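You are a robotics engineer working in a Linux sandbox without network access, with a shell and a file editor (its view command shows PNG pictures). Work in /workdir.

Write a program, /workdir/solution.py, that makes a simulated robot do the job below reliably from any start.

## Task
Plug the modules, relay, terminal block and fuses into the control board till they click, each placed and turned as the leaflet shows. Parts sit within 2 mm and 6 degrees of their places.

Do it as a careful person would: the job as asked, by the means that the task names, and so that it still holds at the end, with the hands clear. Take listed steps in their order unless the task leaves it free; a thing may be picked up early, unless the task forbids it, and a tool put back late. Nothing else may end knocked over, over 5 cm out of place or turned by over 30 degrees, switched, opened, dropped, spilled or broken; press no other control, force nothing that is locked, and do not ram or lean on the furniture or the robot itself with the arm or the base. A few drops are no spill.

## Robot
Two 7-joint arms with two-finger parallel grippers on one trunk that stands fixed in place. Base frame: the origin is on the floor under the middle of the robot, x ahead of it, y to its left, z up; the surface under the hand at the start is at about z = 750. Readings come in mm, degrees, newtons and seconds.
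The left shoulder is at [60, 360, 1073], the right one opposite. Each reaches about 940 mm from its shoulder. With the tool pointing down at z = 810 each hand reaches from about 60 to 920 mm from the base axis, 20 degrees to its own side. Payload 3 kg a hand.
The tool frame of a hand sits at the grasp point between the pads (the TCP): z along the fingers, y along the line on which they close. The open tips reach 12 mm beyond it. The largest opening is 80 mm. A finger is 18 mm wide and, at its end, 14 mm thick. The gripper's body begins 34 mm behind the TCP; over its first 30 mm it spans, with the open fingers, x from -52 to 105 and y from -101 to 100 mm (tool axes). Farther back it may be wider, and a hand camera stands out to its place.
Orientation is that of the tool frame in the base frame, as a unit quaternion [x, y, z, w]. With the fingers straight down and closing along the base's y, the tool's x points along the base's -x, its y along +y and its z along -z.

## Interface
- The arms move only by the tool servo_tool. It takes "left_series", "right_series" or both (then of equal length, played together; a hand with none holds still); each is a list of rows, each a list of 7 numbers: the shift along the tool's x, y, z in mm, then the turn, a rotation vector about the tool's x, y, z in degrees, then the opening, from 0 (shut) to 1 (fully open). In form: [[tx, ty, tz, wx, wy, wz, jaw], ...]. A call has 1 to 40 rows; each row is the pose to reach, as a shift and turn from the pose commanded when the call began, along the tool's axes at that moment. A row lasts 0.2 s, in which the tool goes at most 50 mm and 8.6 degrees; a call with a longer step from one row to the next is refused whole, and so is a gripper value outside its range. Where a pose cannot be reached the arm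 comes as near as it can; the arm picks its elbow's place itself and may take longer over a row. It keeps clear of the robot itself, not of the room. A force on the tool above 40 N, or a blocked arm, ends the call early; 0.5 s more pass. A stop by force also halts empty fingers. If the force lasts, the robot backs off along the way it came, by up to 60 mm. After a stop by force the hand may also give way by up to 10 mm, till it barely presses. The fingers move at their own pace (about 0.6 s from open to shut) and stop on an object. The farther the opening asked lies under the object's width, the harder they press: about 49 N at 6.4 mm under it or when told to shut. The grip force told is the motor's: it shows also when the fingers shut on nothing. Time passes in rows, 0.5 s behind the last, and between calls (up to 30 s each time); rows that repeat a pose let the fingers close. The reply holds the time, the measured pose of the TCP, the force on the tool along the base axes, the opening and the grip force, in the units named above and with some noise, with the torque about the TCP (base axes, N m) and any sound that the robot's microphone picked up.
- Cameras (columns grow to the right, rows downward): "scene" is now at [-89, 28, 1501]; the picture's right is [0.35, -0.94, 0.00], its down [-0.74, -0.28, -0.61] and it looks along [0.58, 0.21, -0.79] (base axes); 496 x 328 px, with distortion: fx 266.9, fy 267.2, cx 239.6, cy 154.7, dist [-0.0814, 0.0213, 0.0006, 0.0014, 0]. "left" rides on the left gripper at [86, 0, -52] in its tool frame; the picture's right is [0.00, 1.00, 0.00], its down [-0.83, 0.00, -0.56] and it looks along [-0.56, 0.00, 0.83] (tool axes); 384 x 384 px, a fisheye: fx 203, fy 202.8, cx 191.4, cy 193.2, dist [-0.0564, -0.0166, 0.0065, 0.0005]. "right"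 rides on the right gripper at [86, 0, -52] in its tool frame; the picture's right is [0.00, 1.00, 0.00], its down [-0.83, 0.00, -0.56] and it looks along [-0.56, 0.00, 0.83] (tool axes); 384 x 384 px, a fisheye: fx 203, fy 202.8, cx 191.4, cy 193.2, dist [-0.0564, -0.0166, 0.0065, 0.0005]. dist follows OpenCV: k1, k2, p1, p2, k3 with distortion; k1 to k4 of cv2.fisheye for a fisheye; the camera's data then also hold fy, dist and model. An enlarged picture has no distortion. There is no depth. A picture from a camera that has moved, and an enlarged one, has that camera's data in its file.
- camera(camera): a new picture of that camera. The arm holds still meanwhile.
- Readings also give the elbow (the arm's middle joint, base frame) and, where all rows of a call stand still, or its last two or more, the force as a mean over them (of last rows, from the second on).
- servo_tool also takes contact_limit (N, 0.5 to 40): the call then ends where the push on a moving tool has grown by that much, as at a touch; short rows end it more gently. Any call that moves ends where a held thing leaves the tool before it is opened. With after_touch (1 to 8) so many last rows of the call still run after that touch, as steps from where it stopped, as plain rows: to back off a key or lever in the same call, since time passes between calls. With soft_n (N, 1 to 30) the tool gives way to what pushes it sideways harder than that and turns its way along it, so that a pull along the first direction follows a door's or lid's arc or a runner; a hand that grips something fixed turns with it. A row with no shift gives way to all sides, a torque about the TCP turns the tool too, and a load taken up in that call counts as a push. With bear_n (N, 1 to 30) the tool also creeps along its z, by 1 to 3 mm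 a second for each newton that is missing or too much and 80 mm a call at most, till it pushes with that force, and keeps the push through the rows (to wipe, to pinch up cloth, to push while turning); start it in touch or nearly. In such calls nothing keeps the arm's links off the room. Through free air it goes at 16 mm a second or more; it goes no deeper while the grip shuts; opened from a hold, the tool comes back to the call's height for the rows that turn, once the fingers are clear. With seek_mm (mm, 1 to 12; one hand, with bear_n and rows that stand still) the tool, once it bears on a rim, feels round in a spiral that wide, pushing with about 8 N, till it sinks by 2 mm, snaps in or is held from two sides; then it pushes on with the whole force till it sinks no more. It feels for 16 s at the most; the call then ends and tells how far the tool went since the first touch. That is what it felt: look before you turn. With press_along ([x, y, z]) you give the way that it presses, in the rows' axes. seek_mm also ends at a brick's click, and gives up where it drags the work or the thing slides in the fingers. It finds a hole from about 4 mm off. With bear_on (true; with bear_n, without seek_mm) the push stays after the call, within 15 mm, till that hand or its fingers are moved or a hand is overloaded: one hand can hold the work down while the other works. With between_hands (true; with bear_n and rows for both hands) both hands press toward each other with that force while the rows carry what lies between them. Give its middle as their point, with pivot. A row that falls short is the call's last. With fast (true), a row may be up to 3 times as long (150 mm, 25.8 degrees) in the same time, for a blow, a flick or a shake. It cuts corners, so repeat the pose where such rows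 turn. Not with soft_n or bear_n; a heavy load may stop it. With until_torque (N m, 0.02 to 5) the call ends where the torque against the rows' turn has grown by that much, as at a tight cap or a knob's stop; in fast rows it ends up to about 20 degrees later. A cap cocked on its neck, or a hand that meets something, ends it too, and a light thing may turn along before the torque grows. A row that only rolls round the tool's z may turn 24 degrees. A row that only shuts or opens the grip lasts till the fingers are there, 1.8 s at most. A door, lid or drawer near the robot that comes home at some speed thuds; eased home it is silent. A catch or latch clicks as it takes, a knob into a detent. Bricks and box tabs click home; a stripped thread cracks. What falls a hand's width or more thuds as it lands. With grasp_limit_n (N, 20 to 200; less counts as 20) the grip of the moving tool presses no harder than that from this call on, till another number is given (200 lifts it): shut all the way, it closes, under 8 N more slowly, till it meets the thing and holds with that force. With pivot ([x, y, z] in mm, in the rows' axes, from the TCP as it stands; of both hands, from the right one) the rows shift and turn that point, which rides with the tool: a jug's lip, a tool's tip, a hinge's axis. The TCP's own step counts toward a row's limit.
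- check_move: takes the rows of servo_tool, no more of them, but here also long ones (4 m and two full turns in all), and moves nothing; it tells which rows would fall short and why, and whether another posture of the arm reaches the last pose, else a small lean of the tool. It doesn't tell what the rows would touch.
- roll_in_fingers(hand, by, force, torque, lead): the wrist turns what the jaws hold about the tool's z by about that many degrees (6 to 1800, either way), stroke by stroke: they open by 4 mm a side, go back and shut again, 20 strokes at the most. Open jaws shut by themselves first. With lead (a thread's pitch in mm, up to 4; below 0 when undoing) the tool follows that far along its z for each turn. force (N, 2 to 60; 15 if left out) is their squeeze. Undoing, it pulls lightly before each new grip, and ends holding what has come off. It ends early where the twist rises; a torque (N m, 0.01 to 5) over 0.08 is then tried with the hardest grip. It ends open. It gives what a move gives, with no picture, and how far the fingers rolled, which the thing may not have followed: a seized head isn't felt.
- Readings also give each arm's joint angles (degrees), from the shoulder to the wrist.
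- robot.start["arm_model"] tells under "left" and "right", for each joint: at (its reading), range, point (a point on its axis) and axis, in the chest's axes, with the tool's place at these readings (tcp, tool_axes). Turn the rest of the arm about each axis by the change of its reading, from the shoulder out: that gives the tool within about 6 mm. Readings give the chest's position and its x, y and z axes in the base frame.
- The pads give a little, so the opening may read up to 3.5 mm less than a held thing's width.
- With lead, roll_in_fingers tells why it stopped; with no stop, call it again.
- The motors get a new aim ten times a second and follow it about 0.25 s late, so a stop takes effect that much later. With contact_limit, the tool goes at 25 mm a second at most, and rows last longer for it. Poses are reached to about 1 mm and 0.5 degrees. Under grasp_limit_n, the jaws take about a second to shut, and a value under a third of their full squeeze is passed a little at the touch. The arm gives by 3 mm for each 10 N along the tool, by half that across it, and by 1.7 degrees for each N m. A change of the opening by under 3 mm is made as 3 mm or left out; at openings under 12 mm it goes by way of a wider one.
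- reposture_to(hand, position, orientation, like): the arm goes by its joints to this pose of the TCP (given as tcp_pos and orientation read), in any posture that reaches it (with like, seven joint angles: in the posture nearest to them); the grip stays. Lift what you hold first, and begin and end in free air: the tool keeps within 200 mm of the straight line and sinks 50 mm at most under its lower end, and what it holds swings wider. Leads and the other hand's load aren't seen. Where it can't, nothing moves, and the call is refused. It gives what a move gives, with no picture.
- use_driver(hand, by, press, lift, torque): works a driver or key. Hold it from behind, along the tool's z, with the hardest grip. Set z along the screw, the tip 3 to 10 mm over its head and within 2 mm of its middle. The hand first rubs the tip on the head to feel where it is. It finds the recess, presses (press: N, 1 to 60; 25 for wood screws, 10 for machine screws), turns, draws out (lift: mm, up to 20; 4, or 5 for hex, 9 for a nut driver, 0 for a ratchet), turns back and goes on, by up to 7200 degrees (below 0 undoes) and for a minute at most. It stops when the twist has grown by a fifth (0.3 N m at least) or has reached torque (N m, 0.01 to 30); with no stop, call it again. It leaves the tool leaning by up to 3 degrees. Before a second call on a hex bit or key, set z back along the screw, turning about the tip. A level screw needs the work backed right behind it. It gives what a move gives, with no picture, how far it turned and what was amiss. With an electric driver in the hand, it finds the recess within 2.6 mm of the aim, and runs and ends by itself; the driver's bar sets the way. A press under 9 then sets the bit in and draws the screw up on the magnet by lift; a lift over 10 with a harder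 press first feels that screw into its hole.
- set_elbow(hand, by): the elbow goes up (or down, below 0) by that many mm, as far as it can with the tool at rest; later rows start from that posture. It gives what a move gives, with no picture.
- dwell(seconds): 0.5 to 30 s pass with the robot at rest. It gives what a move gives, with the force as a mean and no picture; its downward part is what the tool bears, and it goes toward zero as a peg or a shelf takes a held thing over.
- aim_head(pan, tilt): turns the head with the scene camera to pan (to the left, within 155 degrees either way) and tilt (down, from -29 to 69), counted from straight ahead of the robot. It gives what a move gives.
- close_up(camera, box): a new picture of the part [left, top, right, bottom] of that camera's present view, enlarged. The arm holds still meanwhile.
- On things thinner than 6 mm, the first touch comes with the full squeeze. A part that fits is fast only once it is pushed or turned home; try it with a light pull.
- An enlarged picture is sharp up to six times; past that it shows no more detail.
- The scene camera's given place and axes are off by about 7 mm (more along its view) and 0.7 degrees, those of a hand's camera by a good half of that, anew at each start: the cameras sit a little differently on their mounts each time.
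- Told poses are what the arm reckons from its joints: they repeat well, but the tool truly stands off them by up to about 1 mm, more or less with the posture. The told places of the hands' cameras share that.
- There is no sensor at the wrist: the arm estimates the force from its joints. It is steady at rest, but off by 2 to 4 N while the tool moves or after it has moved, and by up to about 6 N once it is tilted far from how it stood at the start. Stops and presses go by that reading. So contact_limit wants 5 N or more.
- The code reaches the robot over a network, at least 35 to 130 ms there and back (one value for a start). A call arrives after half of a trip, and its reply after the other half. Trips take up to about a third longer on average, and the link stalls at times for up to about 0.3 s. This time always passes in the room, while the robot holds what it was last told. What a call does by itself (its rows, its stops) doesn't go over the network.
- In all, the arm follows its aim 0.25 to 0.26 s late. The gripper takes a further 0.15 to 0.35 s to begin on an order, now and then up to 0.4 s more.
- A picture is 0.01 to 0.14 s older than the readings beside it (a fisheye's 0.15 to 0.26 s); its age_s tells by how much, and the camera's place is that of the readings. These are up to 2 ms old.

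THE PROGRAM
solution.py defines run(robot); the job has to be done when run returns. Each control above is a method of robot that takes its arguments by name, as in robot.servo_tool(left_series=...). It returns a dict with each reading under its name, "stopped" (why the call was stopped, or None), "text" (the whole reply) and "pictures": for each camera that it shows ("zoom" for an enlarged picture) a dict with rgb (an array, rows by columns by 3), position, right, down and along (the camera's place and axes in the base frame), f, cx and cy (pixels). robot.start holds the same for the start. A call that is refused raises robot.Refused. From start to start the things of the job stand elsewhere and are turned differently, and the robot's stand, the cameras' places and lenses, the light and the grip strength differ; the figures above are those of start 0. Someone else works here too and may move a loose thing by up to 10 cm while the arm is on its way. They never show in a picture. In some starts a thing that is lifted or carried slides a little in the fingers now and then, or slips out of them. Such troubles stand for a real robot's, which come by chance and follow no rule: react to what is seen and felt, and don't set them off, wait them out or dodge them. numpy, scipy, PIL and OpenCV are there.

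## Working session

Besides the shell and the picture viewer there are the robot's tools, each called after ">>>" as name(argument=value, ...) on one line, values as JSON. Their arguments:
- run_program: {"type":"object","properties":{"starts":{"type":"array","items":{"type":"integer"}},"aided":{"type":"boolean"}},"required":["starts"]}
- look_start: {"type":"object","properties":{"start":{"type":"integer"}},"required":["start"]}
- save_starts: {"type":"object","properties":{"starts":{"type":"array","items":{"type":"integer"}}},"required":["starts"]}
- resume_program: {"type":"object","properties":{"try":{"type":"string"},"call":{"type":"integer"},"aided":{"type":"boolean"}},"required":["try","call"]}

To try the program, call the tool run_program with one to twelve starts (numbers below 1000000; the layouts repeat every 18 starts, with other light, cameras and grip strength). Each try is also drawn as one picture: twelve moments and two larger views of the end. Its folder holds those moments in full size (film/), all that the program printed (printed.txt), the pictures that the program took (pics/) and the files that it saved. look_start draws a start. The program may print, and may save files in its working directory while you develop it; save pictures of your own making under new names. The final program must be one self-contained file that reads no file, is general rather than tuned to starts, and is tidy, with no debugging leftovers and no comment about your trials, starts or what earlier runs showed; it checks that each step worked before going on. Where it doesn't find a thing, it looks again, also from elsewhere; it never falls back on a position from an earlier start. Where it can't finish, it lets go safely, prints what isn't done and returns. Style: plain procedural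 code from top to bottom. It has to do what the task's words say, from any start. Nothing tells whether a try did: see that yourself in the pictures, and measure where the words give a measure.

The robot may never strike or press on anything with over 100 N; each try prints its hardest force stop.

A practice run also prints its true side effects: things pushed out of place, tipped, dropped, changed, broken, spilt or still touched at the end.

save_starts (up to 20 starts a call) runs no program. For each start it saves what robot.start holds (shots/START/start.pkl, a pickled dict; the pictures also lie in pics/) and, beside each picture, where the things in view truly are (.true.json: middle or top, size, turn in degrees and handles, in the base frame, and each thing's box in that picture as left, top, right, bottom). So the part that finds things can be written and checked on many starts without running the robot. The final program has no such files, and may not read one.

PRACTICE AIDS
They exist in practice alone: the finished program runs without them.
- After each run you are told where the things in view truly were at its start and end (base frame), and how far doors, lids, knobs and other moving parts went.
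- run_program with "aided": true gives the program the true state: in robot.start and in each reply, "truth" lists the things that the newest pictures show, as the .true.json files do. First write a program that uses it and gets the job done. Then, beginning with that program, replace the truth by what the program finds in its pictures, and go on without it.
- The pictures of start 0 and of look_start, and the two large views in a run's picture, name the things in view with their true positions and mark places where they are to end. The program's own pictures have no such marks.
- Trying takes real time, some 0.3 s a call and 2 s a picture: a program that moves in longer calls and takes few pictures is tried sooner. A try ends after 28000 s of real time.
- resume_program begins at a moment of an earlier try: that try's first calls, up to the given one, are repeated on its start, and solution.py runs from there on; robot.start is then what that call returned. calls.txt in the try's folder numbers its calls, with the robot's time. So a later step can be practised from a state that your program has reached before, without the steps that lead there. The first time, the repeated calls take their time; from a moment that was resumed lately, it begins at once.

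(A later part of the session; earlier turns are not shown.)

>>> run_program(starts=[87,88,89,90,91,92,93,94,95,96,97,98], aided=false)

```text
start 87: the program ran to its end; ended at 1601 s after 1062 calls; force stops 5, the hardest at 50 N; side effects: none; picture: runs/046_start87/film.png
truly, at the start (base frame, mm): purple driver module middle [372.0, 372.0, 759.0], turned -7.0 degrees; purple driver module middle [332.0, 275.0, 759.0], turned 137.0 degrees; purple driver module middle [447.0, 548.0, 759.0], turned -108.0 degrees; green driver module middle [364.0, 466.0, 759.0], turned -51.0 degrees; processor module middle [321.0, 204.0, 760.0], turned 78.0 degrees; red blade fuse middle [494.0, 159.0, 753.0], turned 88.0 degrees; blue blade fuse middle [463.0, 157.0, 753.0], turned -151.0 degrees; orange relay middle [286.0, 323.0, 760.0], turned -101.0 degrees; terminal block middle [309.0, 372.0, 758.0], turned 0.0 degrees; glue bottle cap middle [420.0, -20.0, 901.0], turned -90.0 degrees; glue bottle middle [420.0, -20.0, 821.0], turned -90.0 degrees; control board leaflet middle [656.0, 424.0, 885.0], turned -99.0 degrees; parts holder middle [437.0, 240.0, 759.0], turned -90.0 degrees; desk lamp middle [801.0, -50.0, 978.0], turned -60.0 degrees
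truly, at the end (base frame, mm): purple driver module middle [477.0, 449.0, 783.0], turned -90.0 degrees; purple driver module middle [477.0, 487.0, 783.0], turned -89.0 degrees; purple driver module middle [477.0, 411.0, 783.0], turned -91.0 degrees; green driver module middle [477.0, 373.0, 783.0], turned -90.0 degrees; processor module middle [425.0, 477.0, 780.0], turned -90.0 degrees; red blade fuse middle [441.0, 411.0, 781.0], turned -90.0 degrees; blue blade fuse middle [411.0, 411.0, 781.0], turned -90.0 degrees; orange relay middle [441.0, 372.0, 783.0], turned -90.0 degrees; terminal block middle [409.0, 372.0, 781.0], turned -90.0 degrees; glue bottle cap middle [420.0, -20.0, 901.0], turned -90.0 degrees; glue bottle middle [420.0, -20.0, 821.0], turned -90.0 degrees
All parts are plugged in.

start 88: the program ran to its end; ended at 856 s after 579 calls; force stops 1, the hardest at 40 N; side effects: none; picture: runs/046_start88/film.png
truly, at the start (base frame, mm): purple driver module middle [439.0, 216.0, 759.0], turned 48.0 degrees; purple driver module middle [344.0, 297.0, 759.0], turned -29.0 degrees; purple driver module middle [580.0, 170.0, 759.0], turned 71.0 degrees; green driver module middle [354.0, 161.0, 759.0], turned -171.0 degrees; processor module middle [402.0, 327.0, 760.0], turned -53.0 degrees; red blade fuse middle [407.0, 390.0, 754.0], turned -70.0 degrees; blue blade fuse middle [342.0, 86.0, 754.0], turned 73.0 degrees; orange relay middle [364.0, 255.0, 760.0], turned 123.0 degrees; terminal block middle [596.0, 303.0, 758.0], turned 15.0 degrees; glue bottle cap middle [470.0, -120.0, 901.0], turned -90.0 degrees; glue bottle middle [470.0, -120.0, 821.0], turned -90.0 degrees; parts holder middle [487.0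, 140.0, 759.0], turned -90.0 degrees; desk lamp middle [851.0, -150.0, 978.0], turned -60.0 degrees; control board leaflet middle [750.0, 357.0, 885.0], turned -90.0 degrees
truly, at the end (base frame, mm): purple driver module middle [527.0, 387.0, 783.0], turned -90.0 degrees; purple driver module middle [527.0, 349.0, 783.0], turned -90.0 degrees; purple driver module middle [527.0, 311.0, 783.0], turned -90.0 degrees; green driver module middle [527.0, 273.0, 783.0], turned -90.0 degrees; processor module middle [475.0, 377.0, 781.0], turned -90.0 degrees; red blade fuse middle [491.0, 311.0, 781.0], turned -91.0 degrees; blue blade fuse middle [461.0, 311.0, 781.0], turned -90.0 degrees; orange relay middle [491.0, 272.0, 783.0], turned -90.0 degrees; terminal block middle [459.0, 272.0, 781.0], turned -90.0 degrees; glue bottle cap middle [470.0, -120.0, 901.0], turned -90.0 degrees; glue bottle middle [470.0, -120.0, 821.0], turned -90.0 degrees
All parts are plugged in.

start 89: the program ran to its end; ended at 1043 s after 654 calls; force stops 2, the hardest at 42 N; side effects: none; picture: runs/046_start89/film.png
truly, at the start (base frame, mm): purple driver module middle [471.0, 551.0, 759.0], turned -9.0 degrees; purple driver module middle [427.0, 571.0, 759.0], turned -30.0 degrees; purple driver module middle [433.0, 264.0, 759.0], turned -128.0 degrees; green driver module middle [471.0, 430.0, 759.0], turned -28.0 degrees; processor module middle [375.0, 279.0, 760.0], turned 100.0 degrees; red blade fuse middle [410.0, 200.0, 754.0], turned -3.0 degrees; blue blade fuse middle [628.0, 249.0, 754.0], turned 120.0 degrees; orange relay middle [417.0, 330.0, 760.0], turned -57.0 degrees; terminal block middle [426.0, 483.0, 758.0],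 turned -82.0 degrees; glue bottle cap middle [520.0, -70.0, 901.0], turned -90.0 degrees; glue bottle middle [520.0, -70.0, 821.0], turned -90.0 degrees; parts holder middle [537.0, 190.0, 759.0], turned -90.0 degrees; control board leaflet middle [788.0, 351.0, 885.0], turned -86.0 degrees
truly, at the end (base frame, mm): purple driver module middle [577.0, 399.0, 783.0], turned -90.0 degrees; purple driver module middle [577.0, 361.0, 783.0], turned -90.0 degrees; purple driver module middle [577.0, 437.0, 783.0], turned -91.0 degrees; green driver module middle [577.0, 323.0, 783.0], turned -90.0 degrees; processor module middle [525.0, 427.0, 780.0], turned -90.0 degrees; red blade fuse middle [541.0, 361.0, 781.0], turned -91.0 degrees; blue blade fuse middle [511.0, 361.0, 781.0], turned -90.0 degrees; orange relay middle [541.0, 322.0, 783.0], turned -90.0 degrees; terminal block middle [509.0, 322.0, 781.0], turned -90.0 degrees; glue bottle cap middle [520.0, -70.0, 901.0], turned -90.0 degrees; glue bottle middle [520.0, -70.0, 821.0], turned -90.0 degrees
All parts are plugged in.

start 90: the program ran to its end; ended at 831 s after 537 calls; force stops 1, the hardest at 40 N; side effects: none; picture: runs/046_start90/film.png
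truly, at the start (base frame, mm): purple driver module middle [532.0, 489.0, 759.0], turned 51.0 degrees; purple driver module middle [444.0, 463.0, 759.0], turned -137.0 degrees; purple driver module middle [339.0, 137.0, 759.0], turned 132.0 degrees; green driver module middle [384.0, 377.0, 759.0], turned 56.0 degrees; processor module middle [348.0, 195.0, 760.0], turned 10.0 degrees; red blade fuse middle [401.0, 147.0, 754.0], turned 13.0 degrees; blue blade fuse middle [542.0, 162.0, 759.0], turned -171.0 degrees; orange relay middle [334.0, 270.0, 760.0], turned 79.0 degrees; terminal block middle [556.0, 218.0, 762.0], turned -66.0 degrees; glue bottle cap middle [470.0, -120.0, 901.0], turned -90.0 degrees; parts holder middle [496.0, 133.0, 759.0], turned -96.0 degrees; glue bottle middle [470.0, -120.0, 821.0], turned -90.0 degrees; control board leaflet middle [746.0, 335.0, 885.0], turned -107.0 degrees
truly, at the end (base frame, mm): purple driver module middle [594.0, 144.0, 759.0], turned -152.0 degrees; purple driver module middle [527.0, 349.0, 783.0], turned -91.0 degrees; purple driver module middle [527.0, 387.0, 783.0], turned -90.0 degrees; green driver module middle [384.0, 377.0, 759.0], turned 56.0 degrees; processor module middle [475.0, 377.0, 780.0], turned -90.0 degrees; red blade fuse middle [401.0, 147.0, 754.0], turned 13.0 degrees; blue blade fuse middle [542.0, 162.0, 759.0], turned -171.0 degrees; orange relay middle [334.0, 270.0, 760.0], turned 79.0 degrees; terminal block middle [556.0, 218.0, 762.0], turned -66.0 degrees; glue bottle cap middle [470.0, -120.0, 901.0], turned -90.0 degrees; glue bottle middle [470.0, -120.0, 821.0], turned -90.0 degrees
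Not plugged in: purple driver, green driver, relay, terminal block, red fuse, blue fuse

start 91: the program ran to its end; ended at 1072 s after 669 calls; force stops 2, the hardest at 44 N; side effects: none; picture: runs/046_start91/film.png
truly, at the start (base frame, mm): purple driver module middle [601.0, 395.0, 759.0], turned -22.0 degrees; purple driver module middle [519.0, 494.0, 759.0], turned 93.0 degrees; purple driver module middle [527.0, 37.0, 759.0], turned -86.0 degrees; green driver module middle [776.0, 72.0, 759.0], turned -172.0 degrees; processor module middle [535.0, 160.0, 760.0], turned 92.0 degrees; red blade fuse middle [547.0, 395.0, 754.0], turned 175.0 degrees; blue blade fuse middle [711.0, 176.0, 760.0], turned -154.0 degrees; orange relay middle [578.0, 79.0, 760.0], turned 167.0 degrees; terminal block middle [588.0, 271.0, 758.0], turned -119.0 degrees; glue bottle cap middle [670.0, -170.0, 901.0], turned -90.0 degrees; glue bottle middle [670.0, -170.0, 821.0], turned -90.0 degrees; parts holder middle [687.0, 90.0, 759.0], turned -90.0 degrees
truly, at the end (base frame, mm): purple driver module middle [727.0, 299.0, 783.0], turned -90.0 degrees; purple driver module middle [727.0, 261.0, 783.0], turned -90.0 degrees; purple driver module middle [727.0, 337.0, 783.0], turned -90.0 degrees; green driver module middle [727.0, 223.0, 783.0], turned -90.0 degrees; processor module middle [675.0, 327.0, 780.0], turned -90.0 degrees; red blade fuse middle [691.0, 261.0, 781.0], turned -91.0 degrees; blue blade fuse middle [661.0, 261.0, 781.0], turned -90.0 degrees; orange relay middle [691.0, 222.0, 783.0], turned -90.0 degrees; terminal block middle [659.0, 222.0, 781.0], turned -90.0 degrees; glue bottle cap middle [670.0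, -170.0, 901.0], turned -90.0 degrees; glue bottle middle [670.0, -170.0, 821.0], turned -90.0 degrees
All parts are plugged in.

start 92: the program ran to its end; ended at 1102 s after 664 calls; force stops 0; side effects: none; picture: runs/046_start92/film.png
truly, at the start (base frame, mm): purple driver module middle [572.0, 405.0, 759.0], turned 178.0 degrees; purple driver module middle [603.0, 249.0, 759.0], turned -54.0 degrees; purple driver module middle [619.0, 353.0, 759.0], turned -163.0 degrees; green driver module middle [587.0, 175.0, 759.0], turned -42.0 degrees; processor module middle [610.0, 101.0, 760.0], turned -118.0 degrees; red blade fuse middle [566.0, 337.0, 754.0], turned 7.0 degrees; blue blade fuse middle [632.0, 197.0, 762.0], turned -60.0 degrees; orange relay middle [543.0, 258.0, 760.0], turned 27.0 degrees; terminal block middle [733.0, 51.0, 763.0], turned -150.0 degrees; glue bottle cap middle [670.0, -170.0, 901.0], turned -90.0 degrees; glue bottle middle [670.0, -170.0, 821.0], turned -90.0 degrees; parts holder middle [750.0, 86.0, 759.0], turned -109.0 degrees
truly, at the end (base frame, mm): purple driver module middle [727.0, 261.0, 783.0], turned -90.0 degrees; purple driver module middle [727.0, 337.0, 783.0], turned -90.0 degrees; purple driver module middle [727.0, 299.0, 783.0], turned -90.0 degrees; green driver module middle [727.0, 223.0, 783.0], turned -90.0 degrees; processor module middle [675.0, 326.0, 780.0], turned -90.0 degrees; red blade fuse middle [691.0, 261.0, 781.0], turned -89.0 degrees; blue blade fuse middle [661.0, 261.0, 781.0], turned -90.0 degrees; orange relay middle [691.0, 222.0, 783.0], turned -90.0 degrees; terminal block middle [659.0, 222.0, 781.0], turned -90.0 degrees; glue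 bottle cap middle [670.0, -170.0, 901.0], turned -90.0 degrees; glue bottle middle [670.0, -170.0, 821.0], turned -90.0 degrees
All parts are plugged in.

start 93: the program ran to its end; ended at 981 s after 618 calls; force stops 1, the hardest at 40 N; side effects: none; picture: runs/046_start93/film.png
truly, at the start (base frame, mm): purple driver module middle [429.0, 479.0, 759.0], turned -101.0 degrees; purple driver module middle [424.0, 308.0, 759.0], turned 2.0 degrees; purple driver module middle [675.0, 403.0, 759.0], turned -100.0 degrees; green driver module middle [672.0, 320.0, 759.0], turned 19.0 degrees; processor module middle [447.0, 212.0, 760.0], turned -2.0 degrees; red blade fuse middle [481.0, 260.0, 754.0], turned -58.0 degrees; orange relay middle [517.0, 234.0, 760.0], turned 170.0 degrees; terminal block middle [468.0, 385.0, 758.0], turned -43.0 degrees; glue bottle cap middle [570.0, -20.0, 901.0], turned -90.0 degrees; glue bottle middle [570.0, -20.0, 821.0], turned -90.0 degrees; parts holder middle [587.0, 240.0, 759.0], turned -90.0 degrees
truly, at the end (base frame, mm): purple driver module middle [627.0, 449.0, 783.0], turned -90.0 degrees; purple driver module middle [627.0, 487.0, 783.0], turned -90.0 degrees; purple driver module middle [627.0, 411.0, 783.0], turned -90.0 degrees; green driver module middle [627.0, 373.0, 783.0], turned -90.0 degrees; processor module middle [575.0, 477.0, 780.0], turned -91.0 degrees; red blade fuse middle [591.0, 411.0, 781.0], turned -90.0 degrees; blue blade fuse middle [561.0, 411.0, 781.0], turned -91.0 degrees; orange relay middle [591.0, 372.0, 783.0], turned -90.0 degrees; terminal block middle [559.0, 372.0, 781.0], turned -90.0 degrees; glue bottle cap middle [570.0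, -20.0, 901.0], turned -90.0 degrees; glue bottle middle [570.0, -20.0, 821.0], turned -90.0 degrees
All parts are plugged in.

start 94: the program ran to its end; ended at 872 s after 574 calls; force stops 0; side effects: none; picture: runs/046_start94/film.png
truly, at the start (base frame, mm): purple driver module middle [407.0, 190.0, 759.0], turned 77.0 degrees; purple driver module middle [589.0, 450.0, 759.0], turned -172.0 degrees; purple driver module middle [385.0, 91.0, 759.0], turned -105.0 degrees; green driver module middle [445.0, 97.0, 759.0], turned -104.0 degrees; processor module middle [457.0, 380.0, 760.0], turned 47.0 degrees; red blade fuse middle [386.0, 249.0, 754.0], turned 48.0 degrees; blue blade fuse middle [403.0, 306.0, 754.0], turned -74.0 degrees; orange relay middle [448.0, 147.0, 760.0], turned -88.0 degrees; terminal block middle [624.0, 142.0, 758.0], turned 30.0 degrees; glue bottle cap middle [520.0, -120.0, 901.0], turned -90.0 degrees; glue bottle middle [520.0, -120.0, 821.0], turned -90.0 degrees; parts holder middle [537.0, 140.0, 759.0], turned -90.0 degrees; desk lamp middle [901.0, -150.0, 978.0], turned -60.0 degrees; control board leaflet middle [789.0, 320.0, 885.0], turned -90.0 degrees
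truly, at the end (base frame, mm): purple driver module middle [577.0, 349.0, 783.0], turned -90.0 degrees; purple driver module middle [577.0, 311.0, 783.0], turned -90.0 degrees; purple driver module middle [577.0, 387.0, 783.0], turned -90.0 degrees; green driver module middle [577.0, 273.0, 783.0], turned -90.0 degrees; processor module middle [525.0, 377.0, 780.0], turned -90.0 degrees; red blade fuse middle [541.0, 311.0, 781.0], turned -90.0 degrees; blue blade fuse middle [511.0, 311.0, 781.0], turned -90.0 degrees; orange relay middle [541.0, 272.0, 783.0], turned -90.0 degrees; terminal block middle [509.0, 272.0, 781.0], turned -90.0 degrees; glue bottle cap middle [520.0, -120.0, 901.0], turned -90.0 degrees; glue bottle middle [520.0, -120.0, 821.0], turned -90.0 degrees
All parts are plugged in.

start 95: the program ran to its end; ended at 1048 s after 659 calls; force stops 1, the hardest at 41 N; side effects: none; picture: runs/046_start95/film.png
truly, at the start (base frame, mm): purple driver module middle [654.0, 403.0, 759.0], turned 106.0 degrees; purple driver module middle [533.0, 135.0, 759.0], turned -86.0 degrees; purple driver module middle [509.0, 260.0, 759.0], turned 73.0 degrees; green driver module middle [564.0, 438.0, 759.0], turned 54.0 degrees; processor module middle [534.0, 75.0, 760.0], turned 67.0 degrees; red blade fuse middle [555.0, 387.0, 754.0], turned -63.0 degrees; orange relay middle [743.0, 66.0, 760.0], turned 90.0 degrees; terminal block middle [717.0, 118.0, 758.0], turned 59.0 degrees; glue bottle cap middle [620.0, -170.0, 901.0], turned -90.0 degrees; glue bottle middle [620.0, -170.0, 821.0], turned -90.0 degrees; parts holder middle [637.0, 90.0, 759.0], turned -90.0 degrees
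truly, at the end (base frame, mm): purple driver module middle [677.0, 261.0, 783.0], turned -89.0 degrees; purple driver module middle [677.0, 337.0, 783.0], turned -90.0 degrees; purple driver module middle [677.0, 299.0, 783.0], turned -90.0 degrees; green driver module middle [677.0, 223.0, 783.0], turned -90.0 degrees; processor module middle [625.0, 327.0, 780.0], turned -91.0 degrees; red blade fuse middle [641.0, 261.0, 781.0], turned -90.0 degrees; blue blade fuse middle [611.0, 261.0, 781.0], turned -90.0 degrees; orange relay middle [641.0, 222.0, 783.0], turned -91.0 degrees; terminal block middle [609.0, 222.0, 781.0], turned -90.0 degrees; glue bottle cap middle [620.0, -170.0, 901.0], turned -90.0 degrees; glue bottle middle [620.0, -170.0, 821.0], turned -90.0 degrees
All parts are plugged in.

start 96: the program ran to its end; ended at 1023 s after 652 calls; force stops 0; side effects: none; picture: runs/046_start96/film.png
truly, at the start (base frame, mm): purple driver module middle [549.0, 501.0, 759.0], turned -104.0 degrees; purple driver module middle [402.0, 142.0, 759.0], turned -32.0 degrees; purple driver module middle [470.0, 350.0, 759.0], turned 70.0 degrees; green driver module middle [399.0, 67.0, 759.0], turned 1.0 degrees; processor module middle [446.0, 228.0, 760.0], turned 69.0 degrees; red blade fuse middle [584.0, 158.0, 759.0], turned 120.0 degrees; blue blade fuse middle [457.0, 500.0, 754.0], turned 25.0 degrees; orange relay middle [596.0, 218.0, 760.0], turned -77.0 degrees; terminal block middle [390.0, 318.0, 758.0], turned 89.0 degrees; glue bottle cap middle [520.0, -120.0, 901.0], turned -90.0 degrees; glue bottle middle [520.0, -120.0, 821.0], turned -90.0 degrees; parts holder middle [540.0, 130.0, 759.0], turned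 -90.0 degrees; control board leaflet middle [782.0, 290.0, 885.0], turned -84.0 degrees; desk lamp middle [901.0, -150.0, 978.0], turned -60.0 degrees
truly, at the end (base frame, mm): purple driver module middle [577.0, 311.0, 783.0], turned -89.0 degrees; purple driver module middle [577.0, 387.0, 783.0], turned -89.0 degrees; purple driver module middle [577.0, 349.0, 783.0], turned -90.0 degrees; green driver module middle [577.0, 273.0, 783.0], turned -90.0 degrees; processor module middle [525.0, 377.0, 780.0], turned -90.0 degrees; red blade fuse middle [541.0, 311.0, 781.0], turned -90.0 degrees; blue blade fuse middle [511.0, 311.0, 782.0], turned -90.0 degrees; orange relay middle [541.0, 272.0, 783.0], turned -90.0 degrees; terminal block middle [509.0, 272.0, 781.0], turned -90.0 degrees; glue bottle cap middle [520.0, -120.0, 901.0], turned -90.0 degrees; glue bottle middle [520.0, -120.0, 821.0], turned -90.0 degrees
All parts are plugged in.

start 97: the program ran to its end; ended at 1001 s after 625 calls; force stops 0; side effects: none; picture: runs/046_start97/film.png
truly, at the start (base frame, mm): purple driver module middle [461.0, 420.0, 759.0], turned 6.0 degrees; purple driver module middle [657.0, 451.0, 759.0], turned -85.0 degrees; purple driver module middle [620.0, 395.0, 759.0], turned 92.0 degrees; green driver module middle [495.0, 173.0, 759.0], turned -111.0 degrees; processor module middle [505.0, 237.0, 760.0], turned -106.0 degrees; red blade fuse middle [688.0, 229.0, 754.0], turned -65.0 degrees; blue blade fuse middle [515.0, 111.0, 754.0], turned -77.0 degrees; orange relay middle [420.0, 308.0, 760.0], turned -161.0 degrees; terminal block middle [682.0, 77.0, 758.0], turned -42.0 degrees; glue bottle cap middle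 [570.0, -170.0, 901.0], turned -90.0 degrees; parts holder middle [587.0, 90.0, 759.0], turned -90.0 degrees; glue bottle middle [570.0, -170.0, 821.0], turned -90.0 degrees; control board leaflet middle [815.0, 308.0, 885.0], turned -91.0 degrees
truly, at the end (base frame, mm): purple driver module middle [627.0, 337.0, 783.0], turned -90.0 degrees; purple driver module middle [627.0, 261.0, 783.0], turned -90.0 degrees; purple driver module middle [627.0, 299.0, 783.0], turned -90.0 degrees; green driver module middle [627.0, 223.0, 783.0], turned -89.0 degrees; processor module middle [575.0, 327.0, 780.0], turned -90.0 degrees; red blade fuse middle [591.0, 261.0, 781.0], turned -90.0 degrees; blue blade fuse middle [561.0, 261.0, 781.0], turned -91.0 degrees; orange relay middle [591.0, 222.0, 783.0], turned -90.0 degrees; terminal block middle [559.0, 222.0, 781.0], turned -90.0 degrees; glue bottle cap middle [570.0, -170.0, 901.0], turned -90.0 degrees; glue bottle middle [570.0, -170.0, 821.0], turned -90.0 degrees
All parts are plugged in.

start 98: the program ran to its end; ended at 1073 s after 655 calls; force stops 0; side effects: none; picture: runs/046_start98/film.png
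truly, at the start (base frame, mm): purple driver module middle [415.0, 300.0, 759.0], turned -116.0 degrees; purple driver module middle [337.0, 272.0, 759.0], turned -76.0 degrees; purple driver module middle [451.0, 462.0, 759.0], turned -59.0 degrees; green driver module middle [351.0, 196.0, 759.0], turned -43.0 degrees; processor module middle [346.0, 105.0, 760.0], turned 151.0 degrees; red blade fuse middle [397.0, 82.0, 754.0], turned 119.0 degrees; blue blade fuse middle [454.0, 211.0, 754.0], turned 97.0 degrees; orange relay middle [392.0, 360.0, 760.0], turned -81.0 degrees; terminal block middle [482.0, 149.0, 763.0], turned -46.0 degrees; glue bottle cap middle [470.0, -120.0, 901.0], turned -90.0 degrees; glue bottle middle [470.0, -120.0, 821.0], turned -90.0 degrees; parts holder middle [492.0, 136.0, 759.0], turned -95.0 degrees
truly, at the end (base frame, mm): purple driver module middle [527.0, 349.0, 783.0], turned -91.0 degrees; purple driver module middle [527.0, 387.0, 784.0], turned -91.0 degrees; purple driver module middle [527.0, 311.0, 783.0], turned -91.0 degrees; green driver module middle [527.0, 273.0, 783.0], turned -90.0 degrees; processor module middle [475.0, 377.0, 780.0], turned -90.0 degrees; red blade fuse middle [491.0, 311.0, 781.0], turned -90.0 degrees; blue blade fuse middle [461.0, 311.0, 781.0], turned -91.0 degrees; orange relay middle [491.0, 272.0, 783.0], turned -90.0 degrees; terminal block middle [459.0, 272.0, 781.0], turned -90.0 degrees; glue bottle cap middle [470.0, -120.0, 901.0], turned -90.0 degrees; glue bottle middle [470.0, -120.0, 821.0], turned -90.0 degrees
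All parts are plugged in.
```

View /workdir/runs/046_start90/film.png

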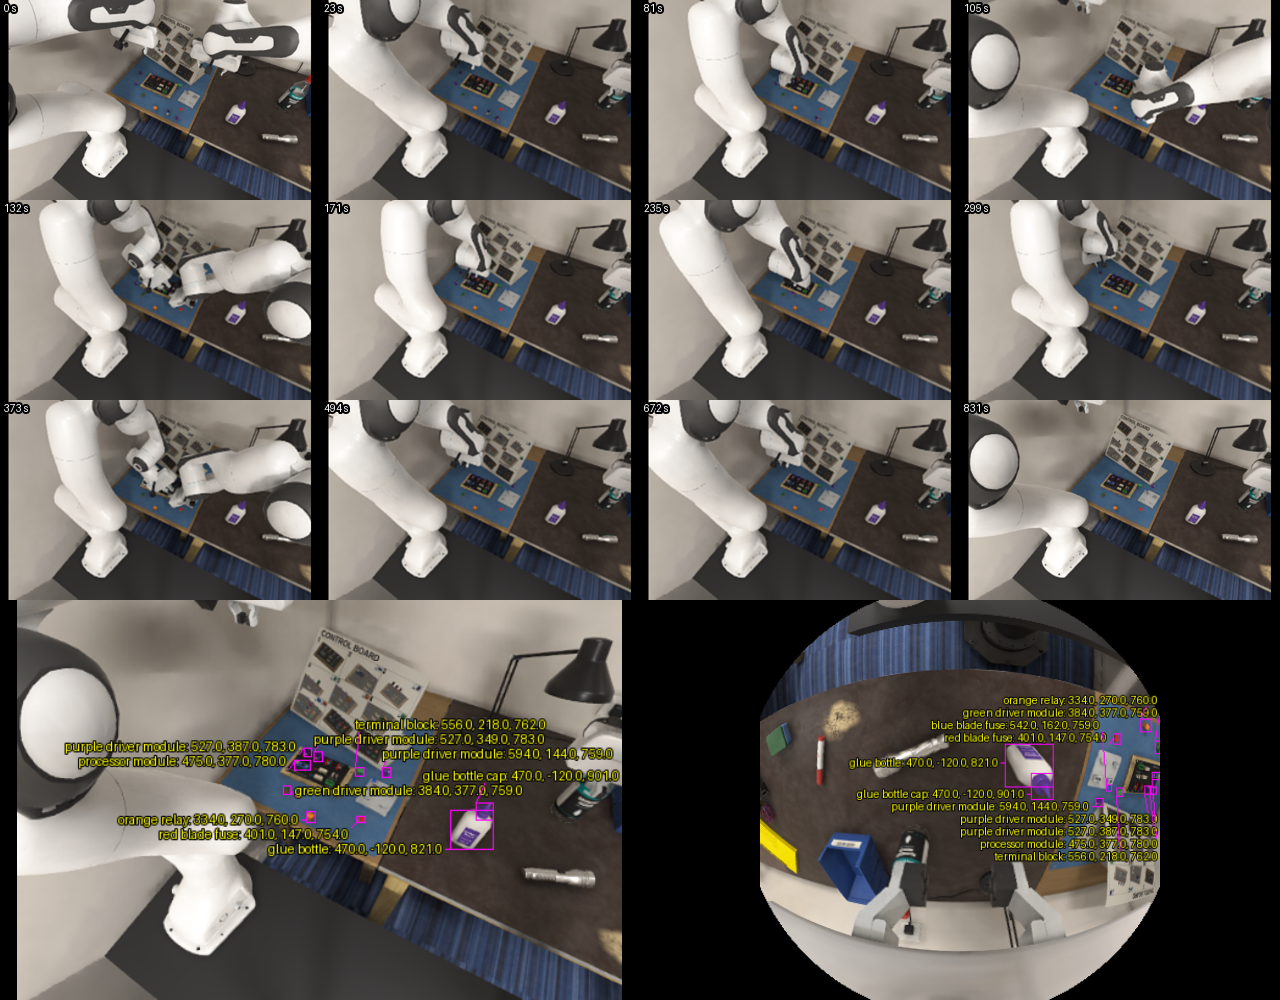

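```bash
cd /workdir && ls runs/046_start90 | head; ls runs/046_start90/pics | wc -l; ls runs/046_start90/pics | tail -5; tail -200 runs/046_start90/calls.txt | cut -c1-110 | awk '{printf "%s | ", $0} NR%3==0 {print ""}' | head -80
```

```text
calls.txt
film
film.png
pics
printed.txt
solution.py
682
580_zoom.png
581_zoom.json
581_zoom.png
582_zoom.json
582_zoom.png
338 498.1 s close_up | 339 498.3 s close_up | 340 498.4 s close_up | 
341 498.5 s close_up | 342 498.6 s close_up | 343 498.6 s close_up | 
344 498.7 s close_up | 345 498.8 s close_up | 346 498.9 s close_up | 
347 529.0 s camera | 348 530.7 s reposture_to | 349 530.8 s camera | 
350 531.2 s close_up | 351 531.4 s close_up | 352 531.5 s close_up | 
353 531.6 s close_up | 354 531.7 s close_up | 355 531.8 s close_up | 
356 531.9 s close_up | 357 531.9 s close_up | 358 532.0 s close_up | 
359 533.6 s reposture_to | 360 533.6 s close_up | 361 533.8 s close_up | 
362 533.9 s close_up | 363 534.0 s close_up | 364 534.1 s close_up | 
365 534.1 s close_up | 366 534.2 s close_up | 367 534.3 s close_up | 
368 534.4 s close_up | 369 564.5 s camera | 370 566.0 s reposture_to | 
371 566.1 s camera | 372 566.6 s close_up | 373 566.8 s close_up | 
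374 566.8 s close_up | 375 566.9 s close_up | 376 567.0 s close_up | 
377 567.1 s close_up | 378 567.2 s close_up | 379 567.2 s close_up | 
380 567.3 s close_up | 381 569.0 s reposture_to | 382 569.1 s close_up | 
383 569.3 s close_up | 384 569.4 s close_up | 385 569.5 s close_up | 
386 569.6 s close_up | 387 569.7 s close_up | 388 569.7 s close_up | 
389 569.8 s close_up | 390 569.9 s close_up | 391 600.0 s camera | 
392 601.7 s reposture_to | 393 601.8 s camera | 394 602.2 s close_up | 
395 602.4 s close_up | 396 602.4 s close_up | 397 602.5 s close_up | 
398 602.6 s close_up | 399 602.7 s close_up | 400 602.8 s close_up | 
401 602.9 s close_up | 402 605.2 s reposture_to | 403 605.3 s close_up | 
404 605.4 s close_up | 405 605.5 s close_up | 406 605.6 s close_up | 
407 605.9 s close_up | 408 606.0 s close_up | 409 606.1 s close_up | 
410 606.2 s close_up | 411 635.4 s camera | 412 637.7 s reposture_to | 
413 637.7 s camera | 414 638.2 s close_up | 415 638.4 s close_up | 
416 638.4 s close_up | 417 638.5 s close_up | 418 638.6 s close_up | 
419 638.7 s close_up | 420 638.8 s close_up | 421 638.8 s close_up | 
422 638.9 s close_up | 423 640.6 s reposture_to | 424 640.7 s close_up | 
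425 640.9 s close_up | 426 641.0 s close_up | 427 641.0 s close_up | 
428 641.1 s close_up | 429 641.2 s close_up | 430 641.3 s close_up | 
431 641.4 s close_up | 432 641.5 s close_up | 433 671.6 s camera | 
434 673.1 s reposture_to | 435 673.2 s camera | 436 673.6 s close_up | 
437 673.8 s close_up | 438 673.9 s close_up | 439 673.9 s close_up | 
440 674.0 s close_up | 441 674.1 s close_up | 442 674.2 s close_up | 
443 674.3 s close_up | 444 675.8 s reposture_to | 445 675.9 s close_up | 
446 676.0 s close_up | 447 676.1 s close_up | 448 676.2 s close_up | 
449 676.3 s close_up | 450 676.4 s close_up | 451 676.5 s close_up | 
452 676.5 s close_up | 453 705.8 s camera | 454 707.3 s reposture_to | 
455 707.4 s camera | 456 707.9 s close_up | 457 708.1 s close_up | 
458 708.1 s close_up | 459 708.2 s close_up | 460 708.3 s close_up | 
461 708.4 s close_up | 462 708.5 s close_up | 463 708.6 s close_up | 
464 708.6 s close_up | 465 711.0 s reposture_to | 466 711.0 s close_up | 
467 711.2 s close_up | 468 711.3 s close_up | 469 711.3 s close_up | 
470 711.4 s close_up | 471 711.5 s close_up | 472 711.6 s close_up | 
473 711.7 s close_up | 474 711.8 s close_up | 475 740.8 s camera | 
476 742.5 s reposture_to | 477 742.5 s camera | 478 743.0 s close_up | 
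479 743.1 s close_up | 480 743.2 s close_up | 481 743.3 s close_up | 
482 743.4 s close_up | 483 743.5 s close_up | 484 743.5 s close_up | 
485 743.6 s close_up | 486 743.7 s close_up | 487 745.2 s reposture_to | 
488 745.3 s close_up | 489 745.4 s close_up | 490 745.5 s close_up | 
491 745.6 s close_up | 492 745.7 s close_up | 493 745.8 s close_up | 
494 745.9 s close_up | 495 746.0 s close_up | 496 746.0 s close_up | 
497 775.2 s camera | 498 777.5 s reposture_to | 499 777.6 s camera | 
500 778.0 s close_up | 501 778.1 s close_up | 502 778.2 s close_up | 
503 778.3 s close_up | 504 778.4 s close_up | 505 778.5 s close_up | 
506 778.5 s close_up | 507 778.6 s close_up | 508 780.2 s reposture_to | 
509 780.2 s close_up | 510 780.4 s close_up | 511 780.5 s close_up | 
512 780.5 s close_up | 513 780.6 s close_up | 514 780.7 s close_up | 
515 780.8 s close_up | 516 780.9 s close_up | 517 809.2 s camera | 
518 810.8 s reposture_to | 519 810.9 s camera | 520 811.3 s close_up | 
521 811.4 s close_up | 522 811.5 s close_up | 523 811.6 s close_up | 
524 811.7 s close_up | 525 811.8 s close_up | 526 811.9 s close_up | 
527 811.9 s close_up | 528 813.6 s reposture_to | 529 813.7 s close_up | 
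530 813.9 s close_up | 531 814.0 s close_up | 532 814.0 s close_up | 
533 814.1 s close_up | 534 814.2 s close_up | 535 814.3 s close_up | 
536 814.4 s close_up | 537 831.4 s reposture_to | 
```

```bash
cd /workdir; cat tmp/build.sh; cat tmp/t_go.py; cat tmp/go.txt; sed -n 170,337p runs/046_start90/calls.txt | awk '{printf "%s %s %s | ", $1,$2,substr($4,1,5)} NR%9==0 {print ""}'
```

```text
#!/bin/bash
# usage: build.sh [extra files appended]
cd /workdir
python3 - "$@" <<'P'
import glob,sys
parts=[open(f).read().strip('\n') for f in sorted(glob.glob('src/[0-9]*.py'))+sys.argv[1:]]
open('solution.py','w').write('\n\n\n'.join(parts)+'\n')
P
python3 -m py_compile solution.py && wc -l solution.py
# resume harness: restores calibration + site of a logged try, then assembles N parts
import os
FROM,START,N=open('/workdir/tmp/go.txt').read().split()
def run(robot):
    class R: start=pickle.load(open(f'/workdir/shots/{START}/start.pkl','rb'))
    set_up(R); d=pickle.load(open(f'/workdir/runs/{FROM}/log.pkl','rb'))
    live.update(robot=robot,now=robot.start,tag='first')
    for l in d['log']: hands[l['hand']].update(fix=l['fix'],gain=l['gain'])
    site.update({k:d['site'][k] for k in ('board','mat','borders','holders','leaflet_end','mismatches')}); del d
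    try:
        for h in ('right','left'): hands[h]['jaw']=gap(h); clear_away(h)
        find_parts()
        for _ in range(8):
            say('=====',round(live['now']['clock']))
            if not work_on(wanted()[0]): find_parts()
            if len(site['plugged'])>=int(N): break
    finally:
        open('said.txt','w').write('\n'.join(SAID)+'\n'); save()
    print('plugged',len(site['plugged']))
ALL=[n for n,_,_ in STEPS]
041_start64 64 1
170 237.0 servo | 171 237.1 close | 172 241.3 servo | 173 241.4 close | 174 244.3 servo | 175 245.9 servo | 176 247.7 servo | 177 249.1 servo | 178 250.1 servo | 
179 251.8 repos | 180 253.2 repos | 181 254.5 repos | 182 255.9 repos | 183 257.4 repos | 184 258.8 repos | 185 260.1 repos | 186 261.1 servo | 187 262.3 servo | 
188 262.4 close | 189 263.0 close | 190 264.1 servo | 191 265.0 servo | 192 266.6 servo | 193 268.0 servo | 194 283.2 servo | 195 284.4 servo | 196 285.6 servo | 
197 286.8 servo | 198 288.0 servo | 199 289.2 servo | 200 290.4 servo | 201 292.0 servo | 202 293.1 servo | 203 293.2 close | 204 296.2 servo | 205 299.0 repos | 
206 300.6 servo | 207 300.7 close | 208 305.4 servo | 209 305.5 close | 210 308.9 servo | 211 310.2 servo | 212 312.0 servo | 213 313.5 servo | 214 315.2 servo | 
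215 316.6 servo | 216 317.6 servo | 217 319.5 repos | 218 320.5 repos | 219 321.6 repos | 220 322.7 repos | 221 323.7 servo | 222 324.9 servo | 223 326.8 servo | 
224 328.1 servo | 225 329.4 servo | 226 330.6 servo | 227 330.7 close | 228 335.3 repos | 229 338.1 repos | 230 339.3 servo | 231 339.4 close | 232 343.6 servo | 
233 343.6 close | 234 346.3 servo | 235 347.9 servo | 236 349.9 servo | 237 351.2 servo | 238 352.2 servo | 239 354.5 repos | 240 357.1 repos | 241 359.5 repos | 
242 361.1 servo | 243 361.1 close | 244 365.4 servo | 245 365.5 close | 246 368.1 servo | 247 369.7 servo | 248 371.9 servo | 249 373.4 servo | 250 374.7 servo | 
251 378.8 repos | 252 380.0 repos | 253 381.1 repos | 254 382.8 repos | 255 383.8 servo | 256 385.4 servo | 257 386.5 servo | 258 388.0 repos | 259 388.1 camer | 
260 389.8 repos | 261 389.9 camer | 262 390.3 close | 263 390.4 close | 264 390.5 close | 265 390.6 close | 266 390.7 close | 267 390.8 close | 268 390.9 close | 
269 390.9 close | 270 391.0 close | 271 392.7 repos | 272 392.8 close | 273 392.9 close | 274 393.0 close | 275 393.1 close | 276 393.2 close | 277 393.3 close | 
278 393.3 close | 279 393.4 close | 280 393.5 close | 281 422.5 camer | 282 424.2 repos | 283 424.2 camer | 284 424.7 close | 285 424.8 close | 286 424.9 close | 
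287 425.0 close | 288 425.1 close | 289 425.2 close | 290 425.2 close | 291 425.3 close | 292 425.4 close | 293 427.0 repos | 294 427.1 close | 295 427.2 close | 
296 427.3 close | 297 427.4 close | 298 427.5 close | 299 427.6 close | 300 427.7 close | 301 427.8 close | 302 427.8 close | 303 457.9 camer | 304 459.6 repos | 
305 459.7 camer | 306 460.2 close | 307 460.3 close | 308 460.4 close | 309 460.5 close | 310 460.6 close | 311 460.7 close | 312 460.8 close | 313 460.9 close | 
314 460.9 close | 315 462.6 repos | 316 462.7 close | 317 462.9 close | 318 463.0 close | 319 463.1 close | 320 463.1 close | 321 463.2 close | 322 463.3 close | 
323 463.4 close | 324 463.5 close | 325 493.5 camer | 326 495.2 repos | 327 495.3 camer | 328 495.8 close | 329 495.9 close | 330 496.0 close | 331 496.1 close | 
332 496.2 close | 333 496.3 close | 334 496.3 close | 335 496.4 close | 336 496.5 close | 337 498.1 repos | 
```

```bash
cd /workdir && ls runs/*/log.pkl | tr '\n' ' '; echo; cat tmp/h2.py; ls runs/046_start90/pics | tail -42 | grep png | tr '\n' ' '; ls runs/046_start90/pics | grep left.png | tail -4
```

```text
runs/005_start0/log.pkl runs/006_start12/log.pkl runs/007_start8/log.pkl runs/008_start8/log.pkl runs/009_start0/log.pkl runs/009_start1/log.pkl runs/009_start2/log.pkl runs/014_start0/log.pkl runs/014_start1/log.pkl runs/014_start2/log.pkl runs/014_start3/log.pkl runs/014_start4/log.pkl runs/014_start5/log.pkl runs/014_start6/log.pkl runs/014_start7/log.pkl runs/014_start8/log.pkl runs/015_start10/log.pkl runs/015_start11/log.pkl runs/015_start12/log.pkl runs/015_start13/log.pkl runs/015_start14/log.pkl runs/015_start15/log.pkl runs/015_start16/log.pkl runs/015_start17/log.pkl runs/015_start9/log.pkl runs/016_start1/log.pkl runs/016_start11/log.pkl runs/016_start15/log.pkl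 runs/016_start2/log.pkl runs/029_start7/log.pkl runs/034_start50/log.pkl runs/045_start77/log.pkl 
exec(open('/workdir/tmp/off.py').read())
L=int(sys.argv[1]); name=sys.argv[2]; filled=int(sys.argv[3]); zone=sys.argv[4]
world(L); site['loose']=[]; site['plugged']=[dict(name=n,model=MODELS[n],pose=seat_of(k)) for k,(n,_,_) in enumerate(STEPS[:filled])]
M=MODELS[name]
def drop(x,y,rng):
    for _ in range(30):
        side=[(90,0,0),(-90,0,0),(0,90,0),(0,-90,0)][rng.integers(2 if 'fuse' in name or 'term' in name else 4)]
        if name=='processor': side=[(0,0,0),(180,0,0)][rng.integers(2)]
        p=dict(name=name,model=M,pose=frame((0,0,rng.uniform(0,360)))@frame(side))
        base=17 if abs(x)<85 and abs(y)<55 else 0
        p['pose'][:3,3]+=carry(site['mat'],(x,y,base+0.3))-(*middle_of(p)[:2],heights(p).min())
        room=np.vstack([solids(pose,m['low'],m['high'],0) for m,pose in fixtures()+bodies(site['plugged'])]+[solids(site['borders'][1],(-1500,35,-800),(1500,400,1500),0),solids(site['borders'][0]@frame((-26,0,0)),(site['leaflet_end']+15,0,-100),(900,400,900),0)])
        if clearance(solids(p['pose'],M['low'],M['high'],0),room)>=0: return p
def job(a):
    x,y=a; p=drop(x,y,np.random.default_rng(int(x*1000+y+10**6)))
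    if p is None: return '.'
    site['loose']=[p]; plan=plan_pick(p)
    if plan: return {'give':'g','plug':'p','move':'m'}[plan['use']]
    return 'D' if plan_drag(p) else 'X'
xs,ys={'wall':((-250,-240,-230,-220,-205,-190,-170,-140,-60,60,150,220),(115,100,85,70,50,20,-40,-100,-150,-175)),'all':((-255,-235,-210,-170,-120,-60,0,60,120,180,240,280),(125,105,85,72,40,-20,-80,-150,-190)),'board':(range(-78,80,12),range(48,-50,-12))}[zone]
t=time.time()
with Pool(2) as p: R=p.map(job,[(x,y) for y in ys for x in xs],1)
print([ (carry(inverse(site['mat']),b[:3,3]).round(0).tolist()[:2], round(turn_of(b)[2])) for b in site['borders']], list(xs),'%.0fs'%(time.time()-t))
for k,y in enumerate(ys): print('%5d'%y,' '.join(R[k*len(xs):(k+1)*len(xs)]))
559_zoom.png 560_zoom.png 561_zoom.png 562_left.png 565_left.png 566_zoom.png 567_zoom.png 568_zoom.png 569_zoom.png 570_zoom.png 571_zoom.png 572_zoom.png 573_zoom.png 575_zoom.png 576_zoom.png 577_zoom.png 578_zoom.png 579_zoom.png 580_zoom.png 581_zoom.png 582_zoom.png 542_left.png
544_left.png
562_left.png
565_left.png
```

```bash
cd /workdir && cat tmp/off.py; python3 - <<'EOF'
import cv2, numpy as np
d='/workdir/runs/046_start90/pics/'
ims=[cv2.resize(cv2.imread(d+f),(640,640),interpolation=cv2.INTER_CUBIC) for f in ('562_left.png','565_left.png')]
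cv2.imwrite('/workdir/tmp/m90.png',np.hstack(ims))
EOF
```

```text
exec(open('/workdir/tmp/s6.py').read().split("def support")[0])
import time
if not os.path.exists('/workdir/tmp/poses.pkl'):
    R=pickle.load(open('/workdir/tmp/cands.pkl','rb')); out=[]
    for res in R:
        L=[]
        for t,C in res:
            good=[c for c in C if (lambda e:e[0]<7 and abs(e[1])<12 and abs(e[2])<15)(wrong(t,c[0]))] or C
            pose=max(good,key=lambda c:c[1])[0]; M=MODELS[SHORT[t['name']]]
            L.append((SHORT[t['name']],nudged(pose,np.r_[np.array(t['centre'])-carry(pose,M['middle']),0,0,0]),len(good)<len(C)))
        out.append(L)
    pickle.dump(out,open('/workdir/tmp/poses.pkl','wb'))
POSES=pickle.load(open('/workdir/tmp/poses.pkl','rb'))
class Fake:
    class Refused(Exception): pass
    def reposture_to(s,hand,position,orientation,like):
        n=dict(live['now']); n[hand+'_tcp_pos']=position; n[hand+'_orientation']=orientation; n[hand+'_joint angles']=like; n['stopped']=None; s.n+=1; return n
def world(s):
    r=Fake(); r.n=0; r.start=pickle.load(open(f'/workdir/shots/{s}/start.pkl','rb')); set_up(r)
    d=registered(s); V=tagged(d,'whole'); measure_site(V[1],d['board']); site['plugged']=[]; site['loose']=[]; find_holder(V[1])
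    site['loose']=[dict(name=n,model=MODELS[n],pose=p) for n,p,_ in POSES[s]]
    for h in ('right','left'):
        assert park(h); hands[h]['parked']=joints(h)
    return r
def tell(part,plan):
    if plan is None: return 'NONE'
    T=part['pose']@plan['at']; lh=lean_and_heading(plan['hand'],T)
    a=np.degrees(np.arccos(min(1,np.abs(plan["at"][:3,1]).max())))
    return plan['hand'][0]+plan['use'][0]+('' if plan['use']!='move' and np.linalg.norm(lh[:2])<15 else '[l%d a%d%s]'%(np.linalg.norm(lh[:2]),a,'XYZ'[np.abs(plan['at'][:3,1]).argmax()]))
```

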